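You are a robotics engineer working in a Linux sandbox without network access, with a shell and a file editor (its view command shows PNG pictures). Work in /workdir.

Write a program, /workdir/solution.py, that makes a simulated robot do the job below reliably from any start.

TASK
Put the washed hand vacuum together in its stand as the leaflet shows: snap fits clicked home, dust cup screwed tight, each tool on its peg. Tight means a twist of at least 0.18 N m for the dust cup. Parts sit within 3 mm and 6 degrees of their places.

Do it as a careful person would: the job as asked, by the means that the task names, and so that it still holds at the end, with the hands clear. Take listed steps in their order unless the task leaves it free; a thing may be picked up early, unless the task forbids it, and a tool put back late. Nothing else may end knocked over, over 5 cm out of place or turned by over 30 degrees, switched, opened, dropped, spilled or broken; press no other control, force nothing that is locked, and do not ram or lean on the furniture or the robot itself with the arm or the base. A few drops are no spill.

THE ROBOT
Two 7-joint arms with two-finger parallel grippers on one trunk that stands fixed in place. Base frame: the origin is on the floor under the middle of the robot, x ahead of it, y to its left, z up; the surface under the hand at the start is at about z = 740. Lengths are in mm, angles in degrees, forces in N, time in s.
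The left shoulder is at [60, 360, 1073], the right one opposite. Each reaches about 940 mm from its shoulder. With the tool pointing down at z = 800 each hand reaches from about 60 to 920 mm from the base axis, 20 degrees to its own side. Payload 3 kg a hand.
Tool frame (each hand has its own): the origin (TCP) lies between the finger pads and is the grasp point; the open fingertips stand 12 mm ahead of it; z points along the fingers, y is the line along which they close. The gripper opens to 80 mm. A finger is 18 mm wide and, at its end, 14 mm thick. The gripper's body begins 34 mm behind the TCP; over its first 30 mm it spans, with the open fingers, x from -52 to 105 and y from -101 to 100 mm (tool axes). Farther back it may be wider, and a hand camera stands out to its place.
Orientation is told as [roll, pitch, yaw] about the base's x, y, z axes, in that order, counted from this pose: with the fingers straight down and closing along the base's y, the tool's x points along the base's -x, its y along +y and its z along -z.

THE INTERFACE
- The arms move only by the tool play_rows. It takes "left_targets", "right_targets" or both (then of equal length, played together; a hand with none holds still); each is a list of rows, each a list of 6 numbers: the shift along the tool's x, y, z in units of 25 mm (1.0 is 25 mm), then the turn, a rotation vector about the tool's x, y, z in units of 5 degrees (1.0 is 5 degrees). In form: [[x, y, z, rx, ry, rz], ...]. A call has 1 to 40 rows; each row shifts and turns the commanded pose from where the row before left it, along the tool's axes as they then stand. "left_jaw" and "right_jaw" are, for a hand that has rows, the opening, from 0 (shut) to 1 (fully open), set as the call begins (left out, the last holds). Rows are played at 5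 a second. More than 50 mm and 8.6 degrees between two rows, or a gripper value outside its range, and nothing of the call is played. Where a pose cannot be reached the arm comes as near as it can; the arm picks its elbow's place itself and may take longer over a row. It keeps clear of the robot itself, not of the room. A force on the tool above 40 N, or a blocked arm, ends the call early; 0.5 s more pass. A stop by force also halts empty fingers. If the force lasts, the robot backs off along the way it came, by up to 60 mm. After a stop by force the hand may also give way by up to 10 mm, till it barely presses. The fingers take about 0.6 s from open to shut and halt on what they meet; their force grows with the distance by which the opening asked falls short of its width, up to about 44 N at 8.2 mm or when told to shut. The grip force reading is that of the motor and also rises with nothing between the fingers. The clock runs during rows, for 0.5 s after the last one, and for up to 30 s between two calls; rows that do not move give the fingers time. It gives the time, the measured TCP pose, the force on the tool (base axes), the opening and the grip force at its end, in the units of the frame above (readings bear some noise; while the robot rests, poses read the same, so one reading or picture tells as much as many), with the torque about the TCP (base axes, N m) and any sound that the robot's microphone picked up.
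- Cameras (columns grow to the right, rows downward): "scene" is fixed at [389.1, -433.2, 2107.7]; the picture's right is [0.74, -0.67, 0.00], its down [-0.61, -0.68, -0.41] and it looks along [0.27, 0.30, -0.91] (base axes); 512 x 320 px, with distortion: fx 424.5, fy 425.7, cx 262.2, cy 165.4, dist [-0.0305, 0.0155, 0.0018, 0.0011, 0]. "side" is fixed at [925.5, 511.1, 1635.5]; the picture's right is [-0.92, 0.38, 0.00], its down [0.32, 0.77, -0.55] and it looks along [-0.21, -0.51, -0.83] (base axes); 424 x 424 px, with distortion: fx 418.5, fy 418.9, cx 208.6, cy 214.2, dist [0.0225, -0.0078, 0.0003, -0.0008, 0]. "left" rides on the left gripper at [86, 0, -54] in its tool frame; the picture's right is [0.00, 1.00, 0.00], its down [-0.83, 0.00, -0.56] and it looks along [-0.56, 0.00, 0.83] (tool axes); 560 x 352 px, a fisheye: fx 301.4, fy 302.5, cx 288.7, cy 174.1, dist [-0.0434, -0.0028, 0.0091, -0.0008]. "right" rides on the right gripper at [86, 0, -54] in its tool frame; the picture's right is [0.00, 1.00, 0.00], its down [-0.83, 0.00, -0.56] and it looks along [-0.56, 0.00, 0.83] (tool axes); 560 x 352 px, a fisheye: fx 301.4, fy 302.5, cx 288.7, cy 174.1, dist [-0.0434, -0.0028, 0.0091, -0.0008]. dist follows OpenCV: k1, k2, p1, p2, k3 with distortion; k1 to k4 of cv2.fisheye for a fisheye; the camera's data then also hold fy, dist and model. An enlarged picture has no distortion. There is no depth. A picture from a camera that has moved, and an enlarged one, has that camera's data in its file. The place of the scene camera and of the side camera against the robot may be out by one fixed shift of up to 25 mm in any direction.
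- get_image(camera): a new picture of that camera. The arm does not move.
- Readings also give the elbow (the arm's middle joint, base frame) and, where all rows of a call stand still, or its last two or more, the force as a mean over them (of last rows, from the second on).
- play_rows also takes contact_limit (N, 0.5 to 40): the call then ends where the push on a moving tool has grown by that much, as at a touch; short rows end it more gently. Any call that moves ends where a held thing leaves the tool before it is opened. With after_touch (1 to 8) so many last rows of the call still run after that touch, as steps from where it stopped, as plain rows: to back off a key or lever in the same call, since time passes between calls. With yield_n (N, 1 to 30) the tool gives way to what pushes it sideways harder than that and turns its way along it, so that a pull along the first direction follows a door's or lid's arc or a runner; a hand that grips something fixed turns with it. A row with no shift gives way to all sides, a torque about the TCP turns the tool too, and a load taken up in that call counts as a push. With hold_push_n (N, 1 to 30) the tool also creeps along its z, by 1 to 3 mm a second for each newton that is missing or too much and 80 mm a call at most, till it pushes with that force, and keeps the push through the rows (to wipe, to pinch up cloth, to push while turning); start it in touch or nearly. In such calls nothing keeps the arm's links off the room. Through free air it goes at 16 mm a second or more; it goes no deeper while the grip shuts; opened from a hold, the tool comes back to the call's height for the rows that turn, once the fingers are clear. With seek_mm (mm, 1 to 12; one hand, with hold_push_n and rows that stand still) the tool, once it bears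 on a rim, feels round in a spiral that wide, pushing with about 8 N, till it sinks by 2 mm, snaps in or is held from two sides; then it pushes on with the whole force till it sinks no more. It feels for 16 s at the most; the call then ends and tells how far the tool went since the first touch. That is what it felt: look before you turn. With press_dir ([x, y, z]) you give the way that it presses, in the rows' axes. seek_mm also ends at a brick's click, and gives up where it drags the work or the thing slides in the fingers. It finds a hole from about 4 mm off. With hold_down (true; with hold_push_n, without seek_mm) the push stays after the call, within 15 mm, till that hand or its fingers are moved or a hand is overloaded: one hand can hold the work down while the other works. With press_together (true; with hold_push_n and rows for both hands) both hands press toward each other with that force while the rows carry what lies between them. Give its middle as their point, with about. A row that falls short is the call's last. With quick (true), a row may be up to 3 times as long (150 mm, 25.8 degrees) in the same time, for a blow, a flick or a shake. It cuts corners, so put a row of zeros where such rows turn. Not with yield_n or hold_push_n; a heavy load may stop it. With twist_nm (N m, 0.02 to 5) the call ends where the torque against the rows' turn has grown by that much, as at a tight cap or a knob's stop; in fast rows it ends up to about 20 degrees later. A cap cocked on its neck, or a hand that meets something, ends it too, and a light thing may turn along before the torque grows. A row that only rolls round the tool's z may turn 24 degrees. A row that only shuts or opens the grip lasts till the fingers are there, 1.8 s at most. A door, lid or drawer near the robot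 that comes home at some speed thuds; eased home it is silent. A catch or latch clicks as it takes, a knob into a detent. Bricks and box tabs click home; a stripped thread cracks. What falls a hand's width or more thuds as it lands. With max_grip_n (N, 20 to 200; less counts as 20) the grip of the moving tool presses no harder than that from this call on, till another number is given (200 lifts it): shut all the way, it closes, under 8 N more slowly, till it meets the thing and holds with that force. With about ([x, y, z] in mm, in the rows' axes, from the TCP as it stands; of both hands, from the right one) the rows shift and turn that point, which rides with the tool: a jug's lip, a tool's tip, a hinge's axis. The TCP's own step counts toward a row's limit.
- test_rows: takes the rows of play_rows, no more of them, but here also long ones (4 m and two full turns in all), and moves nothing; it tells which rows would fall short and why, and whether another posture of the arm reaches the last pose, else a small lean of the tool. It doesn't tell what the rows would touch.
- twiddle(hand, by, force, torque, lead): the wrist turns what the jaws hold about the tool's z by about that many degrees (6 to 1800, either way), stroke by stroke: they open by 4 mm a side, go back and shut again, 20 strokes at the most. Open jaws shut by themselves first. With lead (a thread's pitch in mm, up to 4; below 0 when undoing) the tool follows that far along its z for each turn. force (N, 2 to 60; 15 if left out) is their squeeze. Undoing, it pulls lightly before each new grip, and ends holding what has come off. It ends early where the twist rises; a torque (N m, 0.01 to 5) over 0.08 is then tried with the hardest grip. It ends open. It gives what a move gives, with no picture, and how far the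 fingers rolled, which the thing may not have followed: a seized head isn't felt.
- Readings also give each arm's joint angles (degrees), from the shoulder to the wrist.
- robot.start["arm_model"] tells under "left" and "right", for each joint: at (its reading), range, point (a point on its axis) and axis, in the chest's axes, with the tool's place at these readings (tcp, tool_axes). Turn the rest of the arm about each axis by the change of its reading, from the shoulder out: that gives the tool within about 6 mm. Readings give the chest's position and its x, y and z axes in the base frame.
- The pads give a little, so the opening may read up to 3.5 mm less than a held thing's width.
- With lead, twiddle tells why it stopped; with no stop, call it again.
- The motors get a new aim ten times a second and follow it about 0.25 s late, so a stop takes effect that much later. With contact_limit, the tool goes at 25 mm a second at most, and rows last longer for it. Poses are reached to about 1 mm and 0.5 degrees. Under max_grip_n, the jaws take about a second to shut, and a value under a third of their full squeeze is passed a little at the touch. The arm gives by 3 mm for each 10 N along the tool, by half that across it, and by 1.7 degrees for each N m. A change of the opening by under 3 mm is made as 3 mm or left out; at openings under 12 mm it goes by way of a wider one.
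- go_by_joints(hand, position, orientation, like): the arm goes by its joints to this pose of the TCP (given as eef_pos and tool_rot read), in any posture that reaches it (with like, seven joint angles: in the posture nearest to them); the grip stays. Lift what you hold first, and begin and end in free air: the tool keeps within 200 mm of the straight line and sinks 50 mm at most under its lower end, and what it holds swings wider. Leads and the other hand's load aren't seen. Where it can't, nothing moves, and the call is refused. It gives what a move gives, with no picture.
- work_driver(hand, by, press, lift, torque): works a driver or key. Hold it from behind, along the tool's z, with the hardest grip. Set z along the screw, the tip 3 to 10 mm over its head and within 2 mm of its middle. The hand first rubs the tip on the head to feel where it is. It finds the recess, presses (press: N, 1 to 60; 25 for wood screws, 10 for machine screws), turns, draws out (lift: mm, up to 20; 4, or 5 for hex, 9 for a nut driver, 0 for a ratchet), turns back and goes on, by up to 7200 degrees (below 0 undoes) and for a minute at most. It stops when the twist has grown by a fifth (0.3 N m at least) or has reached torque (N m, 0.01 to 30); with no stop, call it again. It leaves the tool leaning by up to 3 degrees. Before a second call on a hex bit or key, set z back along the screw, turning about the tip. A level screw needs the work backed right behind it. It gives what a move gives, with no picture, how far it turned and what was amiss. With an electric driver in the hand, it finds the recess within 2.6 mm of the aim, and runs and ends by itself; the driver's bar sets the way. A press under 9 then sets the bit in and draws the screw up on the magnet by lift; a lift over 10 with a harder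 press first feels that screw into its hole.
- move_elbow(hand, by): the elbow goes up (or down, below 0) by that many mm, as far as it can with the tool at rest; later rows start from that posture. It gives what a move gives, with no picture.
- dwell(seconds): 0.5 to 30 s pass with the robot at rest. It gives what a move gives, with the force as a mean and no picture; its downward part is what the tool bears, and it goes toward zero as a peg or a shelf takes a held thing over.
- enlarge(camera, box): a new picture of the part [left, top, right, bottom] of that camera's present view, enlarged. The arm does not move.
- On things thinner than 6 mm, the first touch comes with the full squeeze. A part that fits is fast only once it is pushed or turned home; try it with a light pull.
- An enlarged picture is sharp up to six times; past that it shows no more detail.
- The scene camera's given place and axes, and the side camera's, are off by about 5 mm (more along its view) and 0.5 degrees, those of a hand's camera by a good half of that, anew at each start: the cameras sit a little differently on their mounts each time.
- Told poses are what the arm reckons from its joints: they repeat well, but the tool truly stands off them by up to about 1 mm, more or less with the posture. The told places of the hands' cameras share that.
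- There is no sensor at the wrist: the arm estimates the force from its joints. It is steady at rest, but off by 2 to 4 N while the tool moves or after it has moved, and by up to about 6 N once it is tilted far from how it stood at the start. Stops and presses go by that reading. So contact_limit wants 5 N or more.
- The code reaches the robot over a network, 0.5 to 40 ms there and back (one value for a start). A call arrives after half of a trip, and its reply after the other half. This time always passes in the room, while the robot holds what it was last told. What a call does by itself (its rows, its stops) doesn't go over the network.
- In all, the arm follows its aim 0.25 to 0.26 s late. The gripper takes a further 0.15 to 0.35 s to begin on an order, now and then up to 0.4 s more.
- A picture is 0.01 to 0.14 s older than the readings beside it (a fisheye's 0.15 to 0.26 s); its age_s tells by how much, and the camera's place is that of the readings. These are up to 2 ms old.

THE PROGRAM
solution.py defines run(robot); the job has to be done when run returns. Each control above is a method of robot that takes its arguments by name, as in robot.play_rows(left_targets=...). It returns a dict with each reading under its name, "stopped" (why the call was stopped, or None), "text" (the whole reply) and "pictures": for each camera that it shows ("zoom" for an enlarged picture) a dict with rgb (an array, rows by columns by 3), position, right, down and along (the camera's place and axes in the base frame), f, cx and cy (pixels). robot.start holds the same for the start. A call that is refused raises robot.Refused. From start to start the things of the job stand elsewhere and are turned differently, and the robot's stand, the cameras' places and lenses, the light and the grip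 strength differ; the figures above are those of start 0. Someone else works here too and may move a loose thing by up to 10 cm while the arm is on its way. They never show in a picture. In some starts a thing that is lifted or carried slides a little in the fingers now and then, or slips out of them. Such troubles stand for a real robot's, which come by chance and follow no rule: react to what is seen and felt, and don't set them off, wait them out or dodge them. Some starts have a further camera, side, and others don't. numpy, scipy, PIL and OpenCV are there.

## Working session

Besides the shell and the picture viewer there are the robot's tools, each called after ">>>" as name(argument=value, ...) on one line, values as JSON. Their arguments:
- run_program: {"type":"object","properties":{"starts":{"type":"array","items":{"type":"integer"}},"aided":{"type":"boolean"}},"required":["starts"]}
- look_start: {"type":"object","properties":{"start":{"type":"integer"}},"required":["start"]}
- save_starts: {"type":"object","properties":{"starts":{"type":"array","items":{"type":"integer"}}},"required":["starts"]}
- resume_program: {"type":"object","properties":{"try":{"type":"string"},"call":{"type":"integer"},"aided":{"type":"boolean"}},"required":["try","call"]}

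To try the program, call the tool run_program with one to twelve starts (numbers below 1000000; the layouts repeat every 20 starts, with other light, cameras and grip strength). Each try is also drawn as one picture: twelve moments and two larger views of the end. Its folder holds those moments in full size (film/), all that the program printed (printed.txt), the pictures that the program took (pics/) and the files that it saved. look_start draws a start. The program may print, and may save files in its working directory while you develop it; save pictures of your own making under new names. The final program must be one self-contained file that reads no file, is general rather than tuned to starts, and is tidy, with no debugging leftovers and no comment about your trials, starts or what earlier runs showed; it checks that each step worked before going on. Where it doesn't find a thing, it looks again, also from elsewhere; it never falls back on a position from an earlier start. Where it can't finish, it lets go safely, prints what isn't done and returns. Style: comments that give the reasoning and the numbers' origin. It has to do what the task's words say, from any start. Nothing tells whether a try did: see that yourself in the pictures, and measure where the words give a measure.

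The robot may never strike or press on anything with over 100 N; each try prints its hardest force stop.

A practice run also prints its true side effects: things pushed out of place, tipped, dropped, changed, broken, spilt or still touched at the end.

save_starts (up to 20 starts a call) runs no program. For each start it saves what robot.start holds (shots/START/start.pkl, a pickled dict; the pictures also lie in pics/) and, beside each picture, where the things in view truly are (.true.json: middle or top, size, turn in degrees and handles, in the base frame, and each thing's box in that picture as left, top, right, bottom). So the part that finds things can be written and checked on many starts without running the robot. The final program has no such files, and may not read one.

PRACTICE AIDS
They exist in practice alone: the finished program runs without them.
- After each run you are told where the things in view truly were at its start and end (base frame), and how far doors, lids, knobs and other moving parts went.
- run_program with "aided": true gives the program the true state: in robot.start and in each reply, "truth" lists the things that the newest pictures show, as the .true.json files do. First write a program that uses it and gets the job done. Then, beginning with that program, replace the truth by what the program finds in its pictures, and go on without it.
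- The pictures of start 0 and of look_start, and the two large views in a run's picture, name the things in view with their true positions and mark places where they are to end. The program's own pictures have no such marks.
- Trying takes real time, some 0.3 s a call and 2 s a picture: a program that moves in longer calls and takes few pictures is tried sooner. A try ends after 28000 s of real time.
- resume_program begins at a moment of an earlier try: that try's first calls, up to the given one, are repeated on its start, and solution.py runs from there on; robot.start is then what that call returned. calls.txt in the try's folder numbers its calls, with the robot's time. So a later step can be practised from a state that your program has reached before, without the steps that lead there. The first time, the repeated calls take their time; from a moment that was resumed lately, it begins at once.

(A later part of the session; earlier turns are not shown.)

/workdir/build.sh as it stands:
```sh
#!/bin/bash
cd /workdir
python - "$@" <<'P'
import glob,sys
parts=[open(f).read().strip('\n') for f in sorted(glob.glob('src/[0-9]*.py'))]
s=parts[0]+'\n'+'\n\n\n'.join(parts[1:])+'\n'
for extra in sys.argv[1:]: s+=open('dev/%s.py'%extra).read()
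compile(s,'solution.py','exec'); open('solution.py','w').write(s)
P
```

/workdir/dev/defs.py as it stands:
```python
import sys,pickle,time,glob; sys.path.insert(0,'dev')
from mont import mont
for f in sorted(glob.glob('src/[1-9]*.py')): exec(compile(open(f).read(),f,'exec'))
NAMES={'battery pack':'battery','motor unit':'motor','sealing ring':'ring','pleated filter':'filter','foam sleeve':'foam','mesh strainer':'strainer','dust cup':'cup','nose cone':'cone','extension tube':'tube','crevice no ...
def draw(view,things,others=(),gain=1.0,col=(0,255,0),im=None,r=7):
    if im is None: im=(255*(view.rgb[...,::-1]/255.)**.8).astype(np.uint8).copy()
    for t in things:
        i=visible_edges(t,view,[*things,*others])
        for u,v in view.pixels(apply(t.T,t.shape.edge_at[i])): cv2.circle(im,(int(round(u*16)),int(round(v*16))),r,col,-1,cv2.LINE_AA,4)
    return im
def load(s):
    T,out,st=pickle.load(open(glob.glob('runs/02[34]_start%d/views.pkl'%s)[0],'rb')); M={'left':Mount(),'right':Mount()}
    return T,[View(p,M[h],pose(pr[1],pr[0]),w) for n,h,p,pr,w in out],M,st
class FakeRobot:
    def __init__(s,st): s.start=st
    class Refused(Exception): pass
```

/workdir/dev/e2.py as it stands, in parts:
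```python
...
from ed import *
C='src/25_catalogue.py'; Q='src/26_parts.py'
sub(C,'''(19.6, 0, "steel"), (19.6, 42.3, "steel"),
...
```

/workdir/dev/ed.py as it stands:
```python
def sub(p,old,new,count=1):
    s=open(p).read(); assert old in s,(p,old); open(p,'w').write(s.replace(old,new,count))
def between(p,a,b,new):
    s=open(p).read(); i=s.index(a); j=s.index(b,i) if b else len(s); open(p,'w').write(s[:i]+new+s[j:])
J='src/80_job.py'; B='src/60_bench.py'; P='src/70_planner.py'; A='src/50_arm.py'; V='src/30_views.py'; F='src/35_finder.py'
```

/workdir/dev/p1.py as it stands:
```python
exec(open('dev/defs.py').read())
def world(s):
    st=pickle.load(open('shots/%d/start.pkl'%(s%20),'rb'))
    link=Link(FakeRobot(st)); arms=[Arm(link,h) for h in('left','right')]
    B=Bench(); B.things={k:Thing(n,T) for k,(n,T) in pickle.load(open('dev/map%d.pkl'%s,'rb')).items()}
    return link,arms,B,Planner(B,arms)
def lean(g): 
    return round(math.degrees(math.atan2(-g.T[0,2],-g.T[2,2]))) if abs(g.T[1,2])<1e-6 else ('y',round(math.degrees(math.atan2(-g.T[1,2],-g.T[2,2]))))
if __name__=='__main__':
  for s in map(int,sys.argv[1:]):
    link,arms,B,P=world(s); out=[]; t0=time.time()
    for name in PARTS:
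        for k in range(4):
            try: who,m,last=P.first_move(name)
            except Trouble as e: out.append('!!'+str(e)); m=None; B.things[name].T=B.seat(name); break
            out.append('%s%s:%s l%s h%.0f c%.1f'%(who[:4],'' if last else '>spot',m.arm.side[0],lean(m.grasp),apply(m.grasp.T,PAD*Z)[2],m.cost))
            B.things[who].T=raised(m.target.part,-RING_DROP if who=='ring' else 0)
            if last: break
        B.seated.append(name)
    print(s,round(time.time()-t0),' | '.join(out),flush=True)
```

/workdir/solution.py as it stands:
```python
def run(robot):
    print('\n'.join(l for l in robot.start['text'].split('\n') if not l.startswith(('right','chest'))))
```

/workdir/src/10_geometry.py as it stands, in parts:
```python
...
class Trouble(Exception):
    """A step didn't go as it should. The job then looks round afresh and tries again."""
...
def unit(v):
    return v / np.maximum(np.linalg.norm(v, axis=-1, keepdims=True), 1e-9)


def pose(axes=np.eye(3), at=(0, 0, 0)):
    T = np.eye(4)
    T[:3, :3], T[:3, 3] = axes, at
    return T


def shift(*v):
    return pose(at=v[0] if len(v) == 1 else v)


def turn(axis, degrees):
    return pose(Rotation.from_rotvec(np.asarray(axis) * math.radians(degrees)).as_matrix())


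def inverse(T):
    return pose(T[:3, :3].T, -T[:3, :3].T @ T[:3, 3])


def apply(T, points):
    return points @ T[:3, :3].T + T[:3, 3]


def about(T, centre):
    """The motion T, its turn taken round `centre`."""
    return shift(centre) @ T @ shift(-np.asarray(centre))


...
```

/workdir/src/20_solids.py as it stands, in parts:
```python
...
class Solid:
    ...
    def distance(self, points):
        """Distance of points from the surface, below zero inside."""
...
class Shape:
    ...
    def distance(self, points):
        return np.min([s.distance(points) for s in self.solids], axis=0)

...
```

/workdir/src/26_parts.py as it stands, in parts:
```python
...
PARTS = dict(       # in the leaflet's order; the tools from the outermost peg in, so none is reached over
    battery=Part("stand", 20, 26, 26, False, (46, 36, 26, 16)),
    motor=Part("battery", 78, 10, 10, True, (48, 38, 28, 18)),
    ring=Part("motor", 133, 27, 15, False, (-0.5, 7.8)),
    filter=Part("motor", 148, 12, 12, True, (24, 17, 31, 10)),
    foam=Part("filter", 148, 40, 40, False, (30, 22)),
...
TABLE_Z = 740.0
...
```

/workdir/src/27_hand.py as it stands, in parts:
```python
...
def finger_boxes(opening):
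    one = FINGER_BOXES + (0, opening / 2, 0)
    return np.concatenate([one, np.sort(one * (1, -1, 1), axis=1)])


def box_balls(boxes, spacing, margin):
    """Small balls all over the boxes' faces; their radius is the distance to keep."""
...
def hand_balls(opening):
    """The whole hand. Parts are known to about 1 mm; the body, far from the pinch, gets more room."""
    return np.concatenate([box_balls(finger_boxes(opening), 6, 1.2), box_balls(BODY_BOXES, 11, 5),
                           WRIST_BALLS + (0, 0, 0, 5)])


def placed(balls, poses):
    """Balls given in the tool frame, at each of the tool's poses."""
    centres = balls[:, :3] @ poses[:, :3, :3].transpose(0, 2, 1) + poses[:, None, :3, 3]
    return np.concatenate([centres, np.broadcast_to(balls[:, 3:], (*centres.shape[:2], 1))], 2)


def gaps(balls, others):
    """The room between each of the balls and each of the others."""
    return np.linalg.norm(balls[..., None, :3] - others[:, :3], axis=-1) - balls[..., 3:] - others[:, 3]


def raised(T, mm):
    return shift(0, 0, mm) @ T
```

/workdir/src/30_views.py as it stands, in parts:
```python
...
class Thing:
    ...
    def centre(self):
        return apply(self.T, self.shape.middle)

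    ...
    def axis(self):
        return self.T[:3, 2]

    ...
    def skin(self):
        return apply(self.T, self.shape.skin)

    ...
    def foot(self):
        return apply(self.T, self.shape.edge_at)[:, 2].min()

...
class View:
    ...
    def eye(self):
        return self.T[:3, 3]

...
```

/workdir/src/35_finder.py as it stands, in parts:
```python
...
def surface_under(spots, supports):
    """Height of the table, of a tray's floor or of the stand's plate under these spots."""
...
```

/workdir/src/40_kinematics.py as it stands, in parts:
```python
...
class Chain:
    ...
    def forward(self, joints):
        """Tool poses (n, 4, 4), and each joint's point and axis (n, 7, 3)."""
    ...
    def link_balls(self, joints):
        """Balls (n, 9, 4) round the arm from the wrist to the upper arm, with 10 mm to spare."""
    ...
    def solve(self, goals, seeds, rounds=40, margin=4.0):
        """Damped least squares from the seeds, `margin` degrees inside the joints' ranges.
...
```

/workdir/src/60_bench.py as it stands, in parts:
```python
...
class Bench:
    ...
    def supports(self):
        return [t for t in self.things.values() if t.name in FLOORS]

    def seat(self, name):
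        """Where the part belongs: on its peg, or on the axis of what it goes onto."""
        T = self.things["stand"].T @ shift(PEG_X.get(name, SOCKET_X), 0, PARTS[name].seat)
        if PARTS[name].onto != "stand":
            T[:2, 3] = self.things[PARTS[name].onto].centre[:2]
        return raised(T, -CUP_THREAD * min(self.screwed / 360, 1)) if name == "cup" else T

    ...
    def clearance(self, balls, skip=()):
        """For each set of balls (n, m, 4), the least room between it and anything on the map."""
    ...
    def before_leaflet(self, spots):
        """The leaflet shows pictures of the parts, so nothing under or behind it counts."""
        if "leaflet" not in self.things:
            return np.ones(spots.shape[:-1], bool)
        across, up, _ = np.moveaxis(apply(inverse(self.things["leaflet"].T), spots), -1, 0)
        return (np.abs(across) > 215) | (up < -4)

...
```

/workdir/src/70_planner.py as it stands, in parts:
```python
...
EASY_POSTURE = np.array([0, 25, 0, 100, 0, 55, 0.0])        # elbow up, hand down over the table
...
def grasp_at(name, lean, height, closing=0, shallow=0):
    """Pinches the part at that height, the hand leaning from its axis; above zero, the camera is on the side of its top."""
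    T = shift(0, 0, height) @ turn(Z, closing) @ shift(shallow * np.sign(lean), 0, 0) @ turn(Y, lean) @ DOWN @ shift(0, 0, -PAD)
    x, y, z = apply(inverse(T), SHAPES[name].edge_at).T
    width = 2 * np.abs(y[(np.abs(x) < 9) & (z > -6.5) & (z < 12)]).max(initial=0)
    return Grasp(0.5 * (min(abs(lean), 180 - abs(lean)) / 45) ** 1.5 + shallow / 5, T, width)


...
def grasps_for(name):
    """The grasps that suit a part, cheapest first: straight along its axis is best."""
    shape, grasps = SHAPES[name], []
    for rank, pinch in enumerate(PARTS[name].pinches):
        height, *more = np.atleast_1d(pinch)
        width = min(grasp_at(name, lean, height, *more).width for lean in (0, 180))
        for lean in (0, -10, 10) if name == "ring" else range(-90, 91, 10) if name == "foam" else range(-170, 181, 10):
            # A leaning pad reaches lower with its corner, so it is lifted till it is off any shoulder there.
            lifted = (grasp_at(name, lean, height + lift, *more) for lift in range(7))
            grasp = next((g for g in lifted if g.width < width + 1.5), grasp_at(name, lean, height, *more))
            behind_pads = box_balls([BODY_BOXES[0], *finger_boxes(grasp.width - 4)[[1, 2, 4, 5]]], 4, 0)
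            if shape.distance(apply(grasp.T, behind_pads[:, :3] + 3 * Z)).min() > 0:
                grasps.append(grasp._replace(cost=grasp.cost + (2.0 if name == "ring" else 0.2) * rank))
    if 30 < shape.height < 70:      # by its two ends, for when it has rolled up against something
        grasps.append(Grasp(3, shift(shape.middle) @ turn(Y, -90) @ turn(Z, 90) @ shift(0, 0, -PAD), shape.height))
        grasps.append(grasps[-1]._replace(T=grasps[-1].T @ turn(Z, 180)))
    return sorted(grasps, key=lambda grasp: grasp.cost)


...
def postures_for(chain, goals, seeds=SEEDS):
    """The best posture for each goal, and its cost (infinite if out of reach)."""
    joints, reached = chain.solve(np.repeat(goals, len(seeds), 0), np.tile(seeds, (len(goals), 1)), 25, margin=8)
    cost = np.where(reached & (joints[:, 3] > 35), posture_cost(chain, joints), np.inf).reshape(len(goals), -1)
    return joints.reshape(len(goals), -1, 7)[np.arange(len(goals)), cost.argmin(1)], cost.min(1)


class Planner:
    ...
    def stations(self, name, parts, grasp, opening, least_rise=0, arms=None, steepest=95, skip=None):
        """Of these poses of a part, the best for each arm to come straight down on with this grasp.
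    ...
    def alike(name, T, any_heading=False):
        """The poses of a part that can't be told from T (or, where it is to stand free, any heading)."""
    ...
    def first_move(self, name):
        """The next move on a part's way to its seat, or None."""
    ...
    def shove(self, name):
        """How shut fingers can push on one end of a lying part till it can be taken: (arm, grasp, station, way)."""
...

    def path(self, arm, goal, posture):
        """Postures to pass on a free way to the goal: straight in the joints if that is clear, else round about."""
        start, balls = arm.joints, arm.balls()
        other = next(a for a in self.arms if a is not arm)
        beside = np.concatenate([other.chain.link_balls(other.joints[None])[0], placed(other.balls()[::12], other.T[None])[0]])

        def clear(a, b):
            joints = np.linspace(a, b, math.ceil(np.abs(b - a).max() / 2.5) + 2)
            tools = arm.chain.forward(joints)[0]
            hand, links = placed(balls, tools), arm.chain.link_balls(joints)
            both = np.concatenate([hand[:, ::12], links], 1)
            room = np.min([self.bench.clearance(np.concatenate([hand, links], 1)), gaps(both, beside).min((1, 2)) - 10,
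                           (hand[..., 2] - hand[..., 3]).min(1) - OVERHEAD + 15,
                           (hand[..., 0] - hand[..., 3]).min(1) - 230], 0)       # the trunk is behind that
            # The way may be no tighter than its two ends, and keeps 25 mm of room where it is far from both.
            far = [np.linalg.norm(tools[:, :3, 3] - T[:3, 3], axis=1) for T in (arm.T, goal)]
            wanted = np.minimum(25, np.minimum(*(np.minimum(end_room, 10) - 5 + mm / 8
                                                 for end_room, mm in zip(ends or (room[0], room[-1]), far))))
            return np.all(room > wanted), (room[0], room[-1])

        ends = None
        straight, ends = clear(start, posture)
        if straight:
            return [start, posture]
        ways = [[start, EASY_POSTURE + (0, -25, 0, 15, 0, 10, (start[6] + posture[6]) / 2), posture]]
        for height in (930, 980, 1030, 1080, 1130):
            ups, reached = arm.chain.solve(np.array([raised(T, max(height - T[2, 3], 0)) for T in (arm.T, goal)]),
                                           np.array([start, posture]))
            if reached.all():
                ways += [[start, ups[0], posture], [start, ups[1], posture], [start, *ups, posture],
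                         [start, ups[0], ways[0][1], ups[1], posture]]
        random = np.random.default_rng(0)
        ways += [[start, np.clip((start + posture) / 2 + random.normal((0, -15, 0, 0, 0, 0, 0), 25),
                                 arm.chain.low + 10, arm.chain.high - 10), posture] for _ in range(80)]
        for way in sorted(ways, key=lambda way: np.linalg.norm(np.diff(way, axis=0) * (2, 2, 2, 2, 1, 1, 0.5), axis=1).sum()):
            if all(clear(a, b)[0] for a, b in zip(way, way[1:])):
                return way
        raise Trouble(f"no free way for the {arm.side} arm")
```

```bash
cd /workdir && sed -n 196,206p runs/045_start1006/calls.txt; tail -4 runs/048_start1006/calls.txt; cat runs/045_start1006/pics/233_zoom.json; echo; cat runs/045_start1006/pics/236_zoom.json; echo; grep -h " ring share" runs/040_start201/log.txt | cut -c1-170
```

```text
196 340.5 s play_rows
197 343.1 s play_rows
198 345.4 s play_rows
199 345.4 s enlarge
200 346.9 s go_by_joints
201 348.1 s play_rows
202 348.1 s enlarge
203 349.7 s play_rows
204 351.4 s play_rows
205 353.6 s go_by_joints
206 354.9 s go_by_joints
198 345.4 s play_rows
199 345.4 s enlarge
200 346.9 s go_by_joints
201 348.1 s play_rows
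{"position": [595.9, 195.0, 948.9], "right": [0.2561, 0.9666, -0.0001], "down": [0.8053, -0.2133, 0.5533], "along": [0.5349, -0.1419, -0.833], "f": 767.1, "cx": 268.8, "cy": 11.8, "age_s": 0.159}
{"position": [604.2, 58.6, 1015.8], "right": [0.5043, 0.8635, -0.002], "down": [0.7206, -0.4196, 0.552], "along": [0.4758, -0.2798, -0.8339], "f": 537.0, "cx": 280.3, "cy": 189.6, "age_s": 0.167}
   fit 8 ring share 0.87 at [634.5, 155.1, 760.8] tilt 0.2 moved [1.1, 0.3, 0.5] 0.2 deg | truth [633.0, 156.0, 760.0] 0 err [1.5, -0.9, 0.8]
   fit 37 ring share 0.82 at [634.3, 155.2, 761.0] tilt 0.2 moved [0.9, 0.3, 0.2] 0.0 deg | truth [633.0, 156.0, 760.0] 0 err [1.3, -0.8, 1.0]
   fit 38 ring share 0.80 at [633.7, 154.6, 761.4] tilt 0.2 moved [-0.6, -0.6, 0.4] 0.0 deg | truth [633.0, 156.0, 760.0] 0 err [0.7, -1.4, 1.4]
   fit 39 ring share 0.69 at [634.1, 155.0, 761.4] tilt 0.2 moved [0.4, 0.4, -0.1] 0.0 deg | truth [633.0, 156.0, 760.0] 0 err [1.1, -1.0, 1.4]
   fit 40 ring share 0.82 at [633.4, 154.6, 891.6] tilt 0.3 moved [-0.4, -0.2, 0.6] 0.3 deg | truth [633.0, 155.0, 890.0] 0 err [0.4, -0.4, 1.6]
   fit 41 ring share 0.81 at [678.7, -35.3, 958.2] tilt 0.1 moved [0.0, -0.2, -0.4] 0.0 deg | truth [678.0, -34.0, 957.0] 0 err [0.7, -1.3, 1.2]
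   fit 43 ring share 0.81 at [678.6, -35.8, 909.8] tilt 0.3 moved [-0.2, 0.0, -0.0] 0.2 deg | truth [678.0, -35.0, 909.0] 0 err [0.6, -0.8, 0.8]
   fit 45 ring share 0.90 at [678.7, -35.0, 887.0] tilt 0.1 moved [-0.1, 0.1, 0.1] 0.4 deg | truth [679.0, -34.0, 886.0] 0 err [-0.3, -1.0, 1.0]
   fit 46 ring share 0.85 at [679.1, -35.0, 876.5] tilt 0.1 moved [0.3, 0.4, -0.3] 0.1 deg | truth [679.0, -34.0, 876.0] 0 err [0.1, -1.0, 0.5]
   fit 47 ring share 0.83 at [679.1, -35.0, 876.5] tilt 0.3 moved [0.4, 0.4, -15.2] 0.5 deg | truth [679.0, -34.0, 876.0] 0 err [0.1, -1.0, 0.5]
```

```bash
cd /workdir && for f in runs/038_start{51,57,40}/log.txt runs/040_start{330,308,56,59,222}/log.txt runs/042_start{483,433}/log.txt runs/036_start35/log.txt; do python - $f <<'E'
import sys,re
L=open(sys.argv[1]).read().split('\n')
for i,l in enumerate(L):
    if l.startswith('>> take ring'):
        j=next((k for k in range(i+1,len(L)) if L[k].startswith(('>>','!!'))),len(L))
        seg=[x.split(' w ')[1].split()[:2] for x in L[i:j] if ' w ' in x and ' n4 ' in x]
        print(sys.argv[1][5:-8],' '.join('%s/%s'%tuple(s) for s in seg))
E
done
python - <<'E'
import glob,re,numpy as np,collections
# heights and lengths of carries
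H=collections.defaultdict(list)
for f in glob.glob('/workdir/runs/03[89]*/log.txt')+glob.glob('/workdir/runs/040*/log.txt'):
    L=open(f).read().split('\n'); name=None
    for i,l in enumerate(L):
        if l.startswith('>> take'): name=l.split()[2]
        if l.startswith(('>> insert','>> put_down')):
            pts=[]
            for x in L[i+1:]:
                if ' go_b ' in x: pts.append(eval(x[x.index('['):x.index(']')+1]))
                else: break
            if pts: H[name].append((len(pts),round(max(p[2] for p in pts))))
for n,v in H.items(): print(n,' '.join('%d/%d'%x for x in sorted(v)))
E
```

```text
038_start51 59.1/0.2 49.0/0.0 54.1/0.0 48.1/0.0 54.1/0.0 48.1/0.1 54.1/0.1 48.1/0.2 54.1/0.0 48.1/0.1 54.1/0.0 48.1/0.2 54.1/0.0 47.5/1.8 54.4/0.0 47.5/0.3 54.6/0.0 47.7/0.2 54.8/0.1 47.7/0.1 54.8/0.0 47.7/0.1 54.8/0.1 47.4/3.5 54.4/0.0 47.5/0.9
038_start57 59.1/0.1 48.9/0.0 54.0/0.1 48.9/0.0 54.0/0.0 48.1/0.1 54.0/0.0 48.1/0.1 54.0/0.0 48.1/0.0 54.0/0.0 48.1/0.0 54.0/0.0 48.1/0.1 54.0/0.1 47.8/2.7 54.8/0.0 47.8/0.7
038_start40 59.2/0.1 48.4/0.1 54.5/0.0 48.4/0.0 54.5/0.0 48.4/0.0 54.5/0.0 48.4/0.0 54.5/0.0 48.4/0.0 54.5/0.0 48.1/2.4 54.2/0.0 48.4/0.6
040_start330 58.9/0.0 49.0/0.0 53.9/0.2 49.0/0.1 53.9/0.1 49.0/0.0 53.9/0.0 47.9/0.1 53.9/0.1 47.9/0.0 53.9/0.2 47.9/0.0 53.9/0.2 47.9/0.1 53.9/0.0 47.9/0.1 53.9/0.1 47.3/1.6 54.3/0.1 47.3/0.4
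040_start308 58.9/0.0 49.0/0.0 53.9/0.0 49.0/0.1 53.9/0.0 48.0/0.0 53.9/0.0 48.0/0.1 53.9/0.1 48.0/0.0 53.9/0.0 48.0/0.1 53.9/0.0 48.0/0.1 53.9/0.0 47.4/0.9
040_start56 59.7/0.1 48.8/0.1 54.6/0.0 48.8/0.0 54.6/0.1 48.8/0.0 54.6/0.1 48.8/0.0 54.6/0.1 48.4/2.6 54.2/0.2 48.4/0.3 54.2/0.1 48.4/0.1 54.2/0.0 48.0/3.4 54.2/0.2 48.4/0.7
040_start59 58.8/0.1 48.8/0.1 53.6/0.1 48.8/0.0 53.6/0.0 48.8/0.0 53.6/0.1 47.7/0.0 53.6/0.0 47.7/0.1 53.6/0.1 47.7/0.1 53.6/0.2 47.7/0.0 53.6/0.2 47.7/0.0 53.6/0.1 47.4/1.4
040_start222 59.3/0.1 48.6/1.5 54.7/0.0 48.6/0.0 54.0/0.1 48.6/0.3 54.0/0.2 48.6/0.0 54.0/0.1 48.6/0.1 54.0/0.0 48.6/3.2 54.7/0.1 48.6/0.5
042_start483 59.0/0.1 49.0/0.0 54.1/0.1 49.0/0.0 54.1/0.0 48.0/0.0 54.1/0.0 48.0/0.0 54.1/0.0 48.2/0.1 54.1/0.2 48.2/0.0 54.1/0.1 48.2/0.1 54.1/0.1 47.5/1.6 54.6/0.0 47.7/0.3 54.6/0.1 47.7/0.0 54.7/0.0 46.7/28.7 54.7/0.1 47.7/0.5
042_start483 59.7/0.0 49.0/0.6
042_start433 59.1/0.1 49.2/0.1 54.1/0.2 48.8/2.1 53.8/0.1 48.8/0.1 54.1/0.0 48.8/0.3 54.1/0.0 48.8/3.1 53.8/0.0 48.8/0.7 52.1/0.0 52.1/0.2 0.0/24.5
042_start433 59.1/0.1 48.8/0.1 54.1/0.0 48.8/0.1 54.1/0.0 47.9/0.1 54.1/0.1 47.9/0.0 54.1/0.0 47.9/0.1 54.1/0.1 47.9/0.1 54.1/0.1 47.9/0.0 54.1/0.1 47.5/1.8 54.5/0.1 47.5/0.3 54.5/0.0 47.5/0.2 54.5/0.2 47.5/0.1 54.5/0.1 47.5/0.1 54.5/0.0 47.2/2.3 54.5/0.0 47.5/0.6
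036_start35 59.2/0.1 49.2/0.1 54.2/0.0 48.2/0.1 54.2/0.1 48.5/0.1 54.5/0.0 48.5/0.0 54.5/0.0 48.5/0.0 54.5/0.0 48.0/2.2 54.0/0.1 48.2/0.7
036_start35 59.0/0.1 49.0/0.1 54.0/0.1 49.0/0.1 54.0/0.1 48.5/1.4
battery 1/941 1/941 1/941 1/941 1/941 1/941 1/941 1/942 1/942 1/942 1/942 1/942 1/942 1/942 1/943 2/954 2/957
motor 2/930 2/979 3/930 3/932 3/932 3/934 3/1021 3/1030 3/1030 3/1030 3/1030 3/1060 4/997 4/1000 4/1021 4/1078 4/1085 4/1172
ring 1/959 1/959 1/960 1/960 1/960 1/960 1/960 1/960 1/960 1/960 1/961 1/961 1/962 2/959 2/960 2/961 2/961
filter 3/985 3/1029 3/1030 3/1030 3/1053 3/1080 3/1080 3/1111 3/1130 3/1143 4/979 4/980 4/981 4/986 4/1030 4/1050 4/1074 4/1131
foam 1/994 1/997 1/997 2/996 2/996 2/997 2/997 2/997 2/997 2/998 2/998 2/998 2/999 2/999 3/995 3/998 3/999
strainer 1/1000 1/1001 1/1001 1/1002 2/999 2/999 2/1000 2/1000 2/1000 2/1000 2/1000 2/1000 2/1000 2/1001 2/1001 3/999 3/1000
cup 1/1036 1/1038 1/1039 1/1040 2/1024 2/1037 3/1035 3/1036 3/1064 3/1073 3/1080 3/1130 3/1195 4/999 4/1034 4/1100 5/1035
cone 1/1030 1/1031 1/1032 1/1032 1/1032 1/1032 1/1032 1/1032 1/1032 1/1033 2/1030 2/1032 2/1032 2/1034 3/1031 3/1031 3/1032
mattress 1/951 1/951 1/952 1/952 1/952 2/952 2/952 2/952 2/952 2/952 2/952 2/953 2/953 2/953 2/953 3/951 3/1031
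brush 1/936 1/936 1/936 2/935 2/936 2/936 2/936 2/936 2/936 2/936 2/936 2/936 2/937 2/937 3/937 3/980 4/980
crevice 1/966 1/967 1/967 2/966 2/966 2/966 2/966 2/966 2/967 2/967 2/967 2/967 2/967 2/968 2/968 2/979 3/980 3/980
tube 1/968 1/969 2/955 2/967 3/968 3/968 3/968 3/969 3/979 3/980 3/980 3/980 3/981 3/1030 3/1030 3/1030 3/1030 4/980
```

```bash
cd /workdir && export OMP_NUM_THREADS=1 OPENBLAS_NUM_THREADS=1 && ls dev/map*.pkl | tr '\n' ' ' && cat > dev/p4.py <<'E'
exec(open('dev/p1.py').read().split("if __name__")[0])
def setarm(link,arm,q,opening):
    T=arm.chain.forward(q[None])[0][0]; r=dict(link.readings); s=arm.side
    r[s+'_joint angles']=q.tolist(); r[s+'_eef_pos']=T[:3,3].tolist(); r[s+'_gripper_width']=opening
    r[s+'_tool_rot']=Rotation.from_matrix((T@DOWN)[:3,:3]).as_euler('xyz',degrees=True).tolist(); link.readings=r
def carry(link,arms,B,P,m):
    for a in arms:
        g=shift(np.array(PARKING)*(1,a.outward,1))@DOWN; setarm(link,a,postures_for(a.chain,g[None])[0][0],80)
    arm=m.arm; setarm(link,arm,m.source.posture,m.grasp.width); arm.held,arm.grip=m.name,inverse(m.grasp.T)
    t=B.things.pop(m.name); goal=raised(m.target.part@m.grasp.T,m.target.rise); t0=time.time()
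    way=P.path(arm,goal,m.target.posture); dt=time.time()-t0
    q=np.concatenate([np.linspace(a,b,20) for a,b in zip(way,way[1:])]); p=arm.chain.forward(q)[0][:,:3,3]
    d=unit((p[-1]-p[0])*(1,1,0)); rel=(p-p[0])*(1,1,0); al=np.clip(rel@d,0,rel[-1]@d); off=np.linalg.norm(rel-al[:,None]*d,axis=1).max()
    hops=sum(math.ceil(np.abs((b-a)/(30,30,30,30,45,45,70)).max()) for a,b in zip(way,way[1:]))
    arm.held=None; B.things[m.name]=t
    return p[:,2].max()-max(p[0,2],p[-1,2]),off,hops,len(way),dt
if __name__=='__main__':
  tot=[]
  for s in map(int,sys.argv[1:]):
    link,arms,B,P=world(s)
    for name in PARTS:
        for k in range(4):
            m=P.first_move(name)
            if not m: print('none',s,name); B.things[name].T=B.seat(name); break
            r=carry(link,arms,B,P,m); tot.append((*r,m.cost))
            if r[0]>35 or r[1]>70: print(s,m.name,m.to_seat,'c%.1f'%m.cost,'up %.0f off %.0f hops %d len %d t %.1f'%r,m.source.posture.round(),m.target.posture.round(),flush=True)
            B.things[m.name].T=raised(m.target.part,-RING_DROP if m.name=='ring' else 0)
            if m.to_seat: break
        B.seated.append(name)
  print(len(tot),np.mean(tot,0).round(2),np.max(tot,0).round(1))
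E
(python dev/p4.py $(seq 100 104) > /tmp/a.txt 2>&1 & python dev/p4.py $(seq 105 109) > /tmp/b.txt 2>&1; wait); cat /tmp/a.txt /tmp/b.txt | tr -s ' '
```

```text
dev/map100.pkl dev/map101.pkl dev/map102.pkl dev/map103.pkl dev/map104.pkl dev/map105.pkl dev/map106.pkl dev/map107.pkl dev/map108.pkl dev/map109.pkl dev/map110.pkl dev/map111.pkl dev/map112.pkl dev/map113.pkl dev/map114.pkl dev/map115.pkl dev/map116.pkl dev/map117.pkl dev/map118.pkl dev/map119.pkl 100 motor True c1.9 up 114 off 14 hops 3 len 3 t 0.2 [-31. 31. 35. 116. -16. 20. -19.] [-9. 56. 29. 77. 58. 58. 60.]
100 mattress True c0.6 up 78 off 9 hops 3 len 3 t 0.5 [ 6. 55. -17. 63. 7. 46. 23.] [-12. 46. 34. 79. -5. 56. -74.]
101 filter True c3.9 up 61 off 133 hops 4 len 3 t 0.3 [ 33. 40. -22. 91. 17. 49. 93.] [-8. 55. 34. 83. 68. 73. 50.]
101 cup True c2.8 up 37 off 91 hops 3 len 3 t 0.6 [ 11. 28. -11. 106. -4. 47. 11.] [-15. 44. 32. 90. 70. 80. 53.]
101 tube True c0.4 up 62 off 38 hops 3 len 3 t 0.3 [ -5. 12. -11. 129. 7. 19. -7.] [-14. 29. 37. 105. 3. 45. -74.]
102 motor True c1.2 up 190 off 93 hops 4 len 3 t 0.6 [ -4. 49. -8. 71. 8. 112. 1.] [-38. 38. 49. 126. -37. -2. -11.]
102 filter True c4.3 up 127 off 34 hops 3 len 3 t 0.2 [ 10. 12. -2. 132. 1. 36. -3.] [-22. 50. 26. 89. 63. 90. 47.]
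102 cup True c2.0 up 96 off 13 hops 3 len 3 t 0.2 [ 32. 28. -13. 114. 4. 18. 21.] [ 9. 51. 32. 70. 54. 58. 74.]
103 motor True c2.3 up 191 off 7 hops 3 len 3 t 0.3 [ 7. 27. -7. 111. 5. 30. -1.] [-13. 58. 32. 76. 63. 63. 56.]
103 filter True c3.2 up 168 off 8 hops 3 len 3 t 0.3 [ 35. 43. -26. 93. 1. 30. 47.] [-9. 51. 28. 78. 59. 60. 63.]
104 cup True c4.5 up 80 off 10 hops 4 len 3 t 0.7 [ -2. 53. 17. 61. -19. 74. -123.] [-4. 63. 39. 66. 69. 58. 58.]
62 [21.29 22.35 2.23 2.37 0.11 0.81] [191. 133.4 4. 4. 0.7 4.5]
105 motor True c0.0 up 50 off 21 hops 2 len 3 t 0.1 [ 7. 27. -4. 102. 3. 51. 2.] [23. 46. 6. 72. -5. 62. -1.]
105 filter True c3.8 up 130 off 118 hops 3 len 3 t 0.3 [ 21. 55. -15. 62. 14. 60. 68.] [-14. 53. 36. 88. 76. 64. 46.]
105 tube True c0.4 up 62 off 25 hops 3 len 3 t 0.4 [ 9. 17. -15. 123. 3. 21. 7.] [ -6. 40. 35. 87. -4. 51. -67.]
106 motor True c1.4 up 55 off 58 hops 3 len 3 t 0.4 [ -0. 28. 0. 109. 53. 54. 58.] [-28. 51. 55. 114. -44. -2. -14.]
106 cup True c2.8 up 42 off 79 hops 3 len 3 t 0.4 [ 23. 33. -22. 100. -1. 49. 52.] [-9. 43. 32. 88. 64. 71. 58.]
107 motor True c1.6 up 361 off 156 hops 3 len 3 t 1.0 [ 8. 39. -2. 86. -15. 94. -33.] [-48. 56. 64. 122. -44. 3. -25.]
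107 filter True c3.1 up 75 off 143 hops 4 len 3 t 0.4 [ 21. 33. -13. 99. 11. 50. 56.] [-19. 49. 28. 90. 65. 86. 48.]
107 cup True c3.0 up 71 off 155 hops 4 len 3 t 0.6 [ 18. 44. 2. 80. -40. 80. -71.] [-10. 45. 52. 100. -35. 6. -8.]
107 cone True c0.7 up 0 off 77 hops 3 len 2 t 0.0 [ -27. 28. 29. 108. -18. 49. -109.] [40. 52. -4. 44. 3. 83. -8.]
108 filter True c2.7 up 85 off 64 hops 3 len 3 t 0.4 [ 41. 48. -25. 81. 1. 48. 70.] [-4. 48. 33. 85. 64. 49. 61.]
108 cup True c3.5 up 79 off 5 hops 3 len 3 t 0.3 [ -30. 42. 33. 92. -37. 43. -179.] [ -19. 58. 46. 77. 45. 70. -115.]
108 tube True c0.4 up 62 off 19 hops 3 len 3 t 0.4 [ 8. 18. -15. 121. 3. 22. 7.] [-11. 37. 35. 91. -2. 51. -72.]
109 filter True c3.2 up 95 off 145 hops 3 len 3 t 0.3 [ 30. 41. -18. 88. 14. 54. 84.] [-8. 55. 34. 83. 68. 73. 50.]
109 brush True c0.5 up 44 off 14 hops 4 len 3 t 0.4 [ 43. 15. -54. 131. 18. 41. 111.] [ 7. 24. 8. 106. -4. 50. -42.]
109 tube True c0.4 up 62 off 26 hops 3 len 3 t 0.3 [ 9. 8. -17. 135. -1. 17. 8.] [-14. 29. 37. 104. 3. 46. -74.]
60 [22.48 32.54 2.1 2.37 0.12 0.71] [361.4 156.3 4. 4. 1. 3.8]
```

```bash
cd /workdir && export OMP_NUM_THREADS=1 OPENBLAS_NUM_THREADS=1 && cp -r src dev/src_v1 && python - <<'E'
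exec(open('dev/ed.py').read())
between(P,'    def path(self, arm, goal, posture):',None,'''    def path(self, arm, goal, posture):
        """Postures to pass on a free way to the goal: straight in the joints if that will do, else round about."""
        start, balls = arm.joints, arm.balls()
        other = next(a for a in self.arms if a is not arm)
        beside = np.concatenate([other.chain.link_balls(other.joints[None])[0], placed(other.balls()[::12], other.T[None])[0]])

        def places(joints):
            return arm.chain.forward(joints)[0][:, :3, 3]

        def room(joints):
            hand, links = placed(balls, arm.chain.forward(joints)[0]), arm.chain.link_balls(joints)
            both = np.concatenate([hand[:, ::12], links], 1)
            return np.min([self.bench.clearance(np.concatenate([hand, links], 1)), gaps(both, beside).min((1, 2)) - 10,
                           (hand[..., 2] - hand[..., 3]).min(1) - OVERHEAD + 15,
                           (hand[..., 0] - hand[..., 3]).min(1) - 230], 0)       # the trunk is behind that

        ends = list(zip(room(np.array([start, posture])), (arm.T[:3, 3], goal[:3, 3])))

        @functools.lru_cache(maxsize=None)
        def clear(a, b):
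            """The way may be no tighter than its two ends, and keeps 25 mm of room where it is far from both."""
            joints = np.linspace(a, b, math.ceil(np.abs(np.subtract(b, a)).max() / 2.5) + 2)
            wanted = [min(there, 10) - 5 + np.linalg.norm(places(joints) - end, axis=1) / 8 for there, end in ends]
            return np.all(room(joints) > np.minimum(25, np.minimum(*wanted)))

        def hoist(way):
            """How far the way lifts a held part above its two ends. From high up, one that slips would bounce off the table."""
            heights = places(np.linspace(way[:-1], way[1:], 7).reshape(-1, 7))[:, 2]
            return heights.max() - heights[[0, -1]].max() if arm.held else 0

        def effort(way):
            return np.linalg.norm(np.diff(way, axis=0) * (2, 2, 2, 2, 1, 1, 0.5), axis=1).sum() + 10 * len(way) + 4 * hoist(way)

        def via(gone, turned, height):
            """The posture, if any, with those shares of the straight line and of the turn done, and at least that high."""
            seed = start + turned * (posture - start)
            T = pose(arm.chain.forward(seed[None])[0][0, :3, :3], between(arm.T, goal, gone)[:3, 3])
            joints, reached = arm.chain.solve(raised(T, max(height - T[2, 3], 0))[None], seed)
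            return list(joints[reached])

        if hoist([start, posture]) < 15 and clear(tuple(start), tuple(posture)):
            return [start, posture]
        drawn_in = EASY_POSTURE + (0, -25, 0, 15, 0, 10, (start[6] + posture[6]) / 2)
        ways, random = [], np.random.default_rng(0)
        for height in range(930, 1131, 25):
            middles = [[], [drawn_in], *(via(0.5, turned, height) for turned in (0.15, 0.5, 0.85))]
            ways += [[start, *up, *middle, *down, posture]
                     for up, middle, down in itertools.product(([], via(0, 0, height)), middles, ([], via(1, 1, height)))]
        ways += [[start, np.clip((start + posture) / 2 + random.normal((0, -15, 0, 0, 0, 0, 0), 25),
                                 arm.chain.low + 10, arm.chain.high - 10), posture] for _ in range(80)]
        for way in sorted(ways, key=effort):
            if all(clear(tuple(a), tuple(b)) for a, b in zip(way, way[1:])):
                return way
        raise Trouble(f"no free way for the {arm.side} arm")
''')
E
(python dev/p4.py $(seq 100 104) > /tmp/a.txt 2>&1 & python dev/p4.py $(seq 105 109) > /tmp/b.txt 2>&1; wait); cat /tmp/a.txt /tmp/b.txt | tr -s ' '
```

```text
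102 motor True c1.2 up 61 off 24 hops 5 len 4 t 2.1 [ -4. 49. -8. 71. 8. 112. 1.] [-38. 38. 49. 126. -37. -2. -11.]
62 [ 1.85 15.1 1.98 2.37 0.14 0.81] [61.4 44.3 5. 4. 2.1 4.5]
106 motor True c1.4 up 38 off 14 hops 5 len 4 t 2.0 [ -0. 28. 0. 109. 53. 54. 58.] [-28. 51. 55. 114. -44. -2. -14.]
107 motor True c1.6 up 63 off 16 hops 5 len 4 t 2.4 [ 8. 39. -2. 86. -15. 94. -33.] [-48. 56. 64. 122. -44. 3. -25.]
107 cone True c0.7 up 0 off 77 hops 3 len 2 t 0.1 [ -27. 28. 29. 108. -18. 49. -109.] [40. 52. -4. 44. 3. 83. -8.]
60 [ 2.32 15.98 1.88 2.35 0.16 0.71] [63.1 76.9 5. 4. 2.4 3.8]
```

```bash
cd /workdir && export OMP_NUM_THREADS=1 OPENBLAS_NUM_THREADS=1 && cat > dev/p5.py <<'E'
exec(open('dev/p1.py').read().split("if __name__")[0])
from scipy.optimize import minimize
def drop(B,name,xy,rng):
    """a crude rest pose: lowest centre over tilts, at a fixed place"""
    sh=SHAPES[name]; pts=np.concatenate([sh.skin[:300],sh.edge_at[sh.sharp][::6]])-sh.middle
    obs=[t for n,t in B.things.items() if n!=name and np.linalg.norm((t.centre-(*xy,0))[:2])<t.shape.bound+sh.bound]
    best=None; h0=rng.uniform(0,360)
    if name=='ring': Rs=[np.eye(4)]+[turn(Z,h0+h)@turn(Y,t) for h in range(0,360,30) for t in (6,12,18,25,35,50,70)]
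    else:
        rests=sh.rests(); ly=[r for r in rests if abs(r[2,2])<0.9]; r=rests[rng.integers(len(rests))] if rng.random()<.3 else ly[rng.integers(len(ly))]
        Rs=[turn(Z,h0)@pose(r[:3,:3])]
    for R in Rs:
        p=apply(R,pts); z=TABLE_Z-p[:,2].min()
        while z<830 and any(t.distance(p+(*xy,z)).min()<-0.3 for t in obs) and (best is None or z<best[0]): z+=1
        if best is None or z<best[0]: best=(z,R)
    z,R=best; t=Thing(name,shift(*xy,z)@R@shift(-sh.middle))
    lim=1.5 if name!='ring' else 12
    return t if abs(t.foot-surface_under(t.centre,B.supports()))<lim and B.before_leaflet(t.centre*(1,1,0)+(0,0,740)) else None
if __name__=='__main__':
  name=sys.argv[1]; n=int(sys.argv[2]); rng=np.random.default_rng(int(sys.argv[3])); res=Counter(); t0=time.time()
  for k in range(n):
    s=100+int(rng.integers(20)); link,arms,B,P=world(s)
    for o in PARTS:
        if o==name: break
        B.things[o].T=B.seat(o); B.seated.append(o)
    a,b=B.things[name].centre[:2],B.seat(name)[:2,3]; t=None
    while t is None: t=drop(B,name,a+(b-a)*rng.uniform(0.2,1.1)+rng.normal(0,40,2),rng)
    B.things[name]=t; m=P.first_move(name); kind='other' if m and m.name!=name else 'direct' if m and m.to_seat else 'halt' if m else None
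    if not m:
        try: P.shove(name); kind='shove'
        except Trouble: kind='NONE'
    res[kind]+=1
    if kind in('NONE','shove','other'): print(kind,s,'from socket',(t.centre-B.seat('battery')[:3,3]).round(),'axis',t.axis.round(2),flush=True)
  print(name,dict(res),round(time.time()-t0))
E
timeout 280 python dev/p5.py ring 40 0 > /tmp/a.txt 2>&1 &
sleep 4; python - <<'E'
exec(open('dev/ed.py').read())
sub('src/26_parts.py','(-0.5, 7.8)','(-0.5,)')
sub(P,'''grasp.cost + (2.0 if name == "ring" else 0.2) * rank))
''','''grasp.cost + 0.2 * rank))
    if name == "ring":      # fallen flat, it is taken with the pads' lowest corners: 1.8 mm over its foot, 2 mm past its axis
        for lean in range(-40, 41, 10):
            x, _, z = apply(turn(Y, abs(lean)), np.array([9, 0, PAD - 12]))
            grasps.append(grasp_at(name, lean, 1.8 - z, 0, 2 - x)._replace(cost=2 + abs(lean) / 20))
''')
E
timeout 280 python dev/p5.py ring 40 0 > /tmp/b.txt 2>&1; wait; cat /tmp/a.txt; echo; cat /tmp/b.txt
```

```text
NONE 117 from socket [24. 92. -9.] axis [-0.04 -0.31  0.95]
other 112 from socket [-69.  90.  -8.] axis [ 0.06 -0.3   0.95]
NONE 100 from socket [ 33.  78. -12.] axis [ 0.05 -0.2   0.98]
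other 109 from socket [-14.  97. -10.] axis [ 0.05 -0.31  0.95]
other 119 from socket [-39.  76. -11.] axis [ 0.02 -0.21  0.98]
NONE 110 from socket [53. 98. -1.] axis [ 0.02 -0.57  0.82]
NONE 100 from socket [ 13. -40.  20.] axis [ 0.21 -0.74  0.64]
other 117 from socket [-28.  76. -11.] axis [ 0.04 -0.2   0.98]
NONE 117 from socket [ 25. -96.  12.] axis [0.21 0.22 0.95]

NONE 100 from socket [ 13. -40.  20.] axis [ 0.21 -0.74  0.64]
NONE 103 from socket [ 41. -31.  16.] axis [ 0.29 -0.5   0.82]
NONE 108 from socket [76. 28. -5.] axis [0.41 0.09 0.91]
NONE 117 from socket [39.  6. 24.] axis [ 0.9  -0.26  0.34]
NONE 110 from socket [-25.  26.  24.] axis [-0.62  0.71  0.34]
NONE 109 from socket [  3. -58.   2.] axis [0. 0. 1.]
ring {'direct': 34, 'NONE': 6} 228
```

```bash
cd /workdir && export OMP_NUM_THREADS=1 OPENBLAS_NUM_THREADS=1 && cat > dev/p6.py <<'E'
exec(open('dev/p5.py').read().split("\nif __name__")[0])
CASES=[(100,[13,-40]),(103,[41,-31]),(108,[76,28]),(117,[39,6]),(110,[-25,26]),(109,[3,-58])]
def setup(s,xy):
    link,arms,B,P=world(s)
    for o in('battery','motor'): B.things[o].T=B.seat(o); B.seated.append(o)
    rng=np.random.default_rng(0); t=None
    for _ in range(20):
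        t=t or drop(B,'ring',B.seat('battery')[:2,3]+xy+rng.normal(0,.5,2),rng)
    B.things['ring']=t; return B,P,t
def G(lean,wall):
    x,_,z=apply(turn(Y,abs(lean)),np.array([9,0,PAD-12]))
    g=grasp_at('ring',lean,1.8-z,0,2-x)
    return g._replace(T=shift(0,wall*22.8,0)@g.T,width=3.6 if wall else g.width)
if __name__=='__main__':
  for s,xy in CASES:
    B,P,t=setup(s,xy); print(s,xy,t.axis.round(2),t.foot.round())
    src=P.alike('ring',t.T); allr=np.array([t.T@turn(Z,d) for d in range(0,360,15)])
    for wall in(0,1,-1):
        out=[]
        for lean in range(-80,81,20):
            g=G(lean,wall); S=allr
            fingers=B.clearance(placed(box_balls(finger_boxes(g.width+10),6,1.2),S@g.T),('ring',))>0
            hand=B.clearance(placed(hand_balls(round(g.width+10)),S@g.T),('ring',))>0
            out.append('%d:%d/%d/%d/%d'%(lean,fingers.sum(),hand.sum(),len(P.stations('ring',S,g,g.width+10,48,steepest=72)),len(P.stations('ring',src,g,g.width+10,48,steepest=72))))
        print('  wall',wall,' '.join(out),flush=True)
E
python dev/p6.py
```

```text
100 [13, -40] [ 0.2  -0.74  0.64] 760.0
  wall 0 -80:1/0/0/0 -60:2/0/0/0 -40:5/0/0/0 -20:5/0/0/0 0:4/0/0/0 20:5/1/0/0 40:5/0/0/0 60:2/0/0/0 80:1/0/0/0
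  wall 1 -80:0/0/0/0 -60:4/0/0/0 -40:6/1/0/0 -20:10/1/0/0 0:9/2/0/0 20:9/1/0/0 40:9/0/0/0 60:4/0/0/0 80:0/0/0/0
  wall -1 -80:0/0/0/0 -60:4/0/0/0 -40:9/0/0/0 -20:9/1/0/0 0:9/0/0/0 20:10/3/0/0 40:6/0/0/0 60:4/0/0/0 80:0/0/0/0
103 [41, -31] [ 0.4  -0.41  0.82] 760.0
  wall 0 -80:1/0/0/0 -60:7/0/0/0 -40:11/0/0/0 -20:10/1/0/0 0:10/7/0/0 20:10/4/0/0 40:11/0/0/0 60:7/0/0/0 80:1/0/0/0
  wall 1 -80:4/0/0/0 -60:12/0/0/0 -40:15/0/0/0 -20:15/1/0/0 0:14/4/0/0 20:14/1/0/0 40:15/0/0/0 60:12/0/0/0 80:5/0/0/0
  wall -1 -80:5/0/0/0 -60:12/0/0/0 -40:15/0/0/0 -20:14/0/0/0 0:14/5/0/0 20:15/4/0/0 40:15/0/0/0 60:12/0/0/0 80:4/0/0/0
108 [76, 28] [0.41 0.11 0.91] 742.0
  wall 0 -80:4/0/0/0 -60:11/0/0/0 -40:12/0/0/0 -20:12/2/0/0 0:10/1/0/0 20:12/1/0/0 40:12/0/0/0 60:11/0/0/0 80:4/0/0/0
  wall 1 -80:9/0/0/0 -60:17/0/0/0 -40:18/0/0/0 -20:18/3/0/0 0:17/4/0/0 20:18/1/0/0 40:18/0/0/0 60:17/0/0/0 80:9/0/0/0
  wall -1 -80:9/0/0/0 -60:17/0/0/0 -40:18/0/0/0 -20:18/1/0/0 0:17/4/0/0 20:18/1/0/0 40:18/0/0/0 60:17/0/0/0 80:9/0/0/0
117 [39, 6] [0.91 0.24 0.34] 760.0
  wall 0 -80:3/0/0/0 -60:6/0/0/0 -40:7/1/0/0 -20:8/1/0/0 0:6/0/0/0 20:8/0/0/0 40:7/1/0/0 60:6/0/0/0 80:3/0/0/0
  wall 1 -80:5/0/0/0 -60:12/1/1/1 -40:13/1/0/1 -20:14/2/0/0 0:12/0/0/0 20:15/1/0/0 40:15/4/1/0 60:10/0/0/1 80:5/0/0/0
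  wall -1 -80:5/0/0/0 -60:10/1/1/1 -40:15/3/1/0 -20:15/2/0/0 0:12/0/0/0 20:14/0/0/0 40:13/2/0/1 60:12/1/1/0 80:5/0/0/0
110 [-25, 26] [-0.66  0.67  0.34] 760.0
  wall 0 -80:3/0/0/0 -60:7/0/0/0 -40:8/1/1/0 -20:10/0/0/0 0:8/0/0/0 20:10/0/0/0 40:8/1/1/0 60:7/0/0/0 80:3/0/0/0
  wall 1 -80:3/0/0/0 -60:9/0/0/0 -40:12/2/2/2 -20:14/1/1/1 0:11/0/0/0 20:14/0/0/0 40:14/0/0/0 60:8/0/0/0 80:2/0/0/0
  wall -1 -80:2/0/0/0 -60:8/0/0/0 -40:14/2/2/1 -20:14/1/1/1 0:11/0/0/0 20:14/1/1/0 40:12/2/2/2 60:9/0/0/0 80:3/0/0/0
109 [3, -58] [0. 0. 1.] 760.0
  wall 0 -80:3/0/0/0 -60:5/0/0/0 -40:7/0/0/0 -20:10/0/0/0 0:12/0/0/0 20:10/0/0/0 40:7/0/0/0 60:5/0/0/0 80:3/0/0/0
  wall 1 -80:0/0/0/0 -60:0/0/0/0 -40:0/0/0/0 -20:1/0/0/0 0:0/0/0/0 20:0/0/0/0 40:0/0/0/0 60:0/0/0/0 80:2/0/0/0
  wall -1 -80:2/0/0/0 -60:0/0/0/0 -40:0/0/0/0 -20:0/0/0/0 0:0/0/0/0 20:1/0/0/0 40:0/0/0/0 60:0/0/0/0 80:0/0/0/0
```

```bash
cd /workdir && export OMP_NUM_THREADS=1 OPENBLAS_NUM_THREADS=1 && ./build.sh && (for n in foam strainer cone mattress crevice battery; do timeout 900 python dev/p5.py $n 20 1; done > /tmp/a.txt 2>&1 & for n in filter cup motor brush tube; do timeout 900 python dev/p5.py $n 20 1; done > /tmp/b.txt 2>&1; wait); cat /tmp/a.txt /tmp/b.txt
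```

```text
Still running in the background as job /tmp/bash_jobs.1000/1ae909aa9918 (pid 10468).
```

```bash
cat /tmp/a.txt /tmp/b.txt
```

```text
foam {'direct': 20} 54
NONE 109 from socket [-0. 75. -0.] axis [-0.76 -0.65  0.  ]
NONE 103 from socket [-49.  13.  20.] axis [-0.37 -0.93  0.  ]
strainer {'NONE': 2, 'direct': 13, 'halt': 5} 292
NONE 105 from socket [ 91. -20.  -2.] axis [ 0.84  0.21 -0.5 ]
NONE 110 from socket [  34. -154.   18.] axis [ 0.52 -0.69 -0.5 ]
shove 104 from socket [  40. -176.   18.] axis [ 0.1  -0.86 -0.5 ]
NONE 119 from socket [ 88. -34.  -2.] axis [-0.69 -0.52 -0.5 ]
cone {'direct': 10, 'halt': 6, 'NONE': 3, 'shove': 1} 335
other 100 from socket [  73. -388.   15.] axis [-0. -0. -1.]
shove 107 from socket [  46. -197.   12.] axis [ 0.33  0.93 -0.14]
other 104 from socket [ -34. -275.   -9.] axis [-0.95  0.27 -0.14]
other 100 from socket [  -6. -356.   15.] axis [ 0.  0. -1.]
other 113 from socket [ -46. -249.    0.] axis [0.96 0.1  0.28]
NONE 119 from socket [ -89. -248.   -8.] axis [ 0.98  0.16 -0.14]
other 115 from socket [-124. -253.   -8.] axis [-0.96 -0.25 -0.14]
other 110 from socket [ -90. -327.   15.] axis [ 0.  0. -1.]
mattress {'halt': 5, 'direct': 7, 'other': 6, 'shove': 1, 'NONE': 1} 217
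NONE 103 from socket [  29. -129.   43.] axis [-0.  0. -1.]
NONE 109 from socket [ -56. -137.   10.] axis [ 0.21  0.97 -0.14]
NONE 110 from socket [-15.  72.  -7.] axis [-0.76 -0.65  0.  ]
NONE 112 from socket [-40.  30.  13.] axis [0.22 0.98 0.  ]
NONE 116 from socket [70. 70. -7.] axis [-0.71  0.71  0.  ]
NONE 108 from socket [49. 13. 20.] axis [ 0.  0. -1.]
NONE 117 from socket [ 18. -41.  20.] axis [ 0.  0. -1.]
filter {'halt': 9, 'NONE': 5, 'direct': 6} 812
NONE 115 from socket [ 45. -51.  36.] axis [ 0.62  0.02 -0.79]
```

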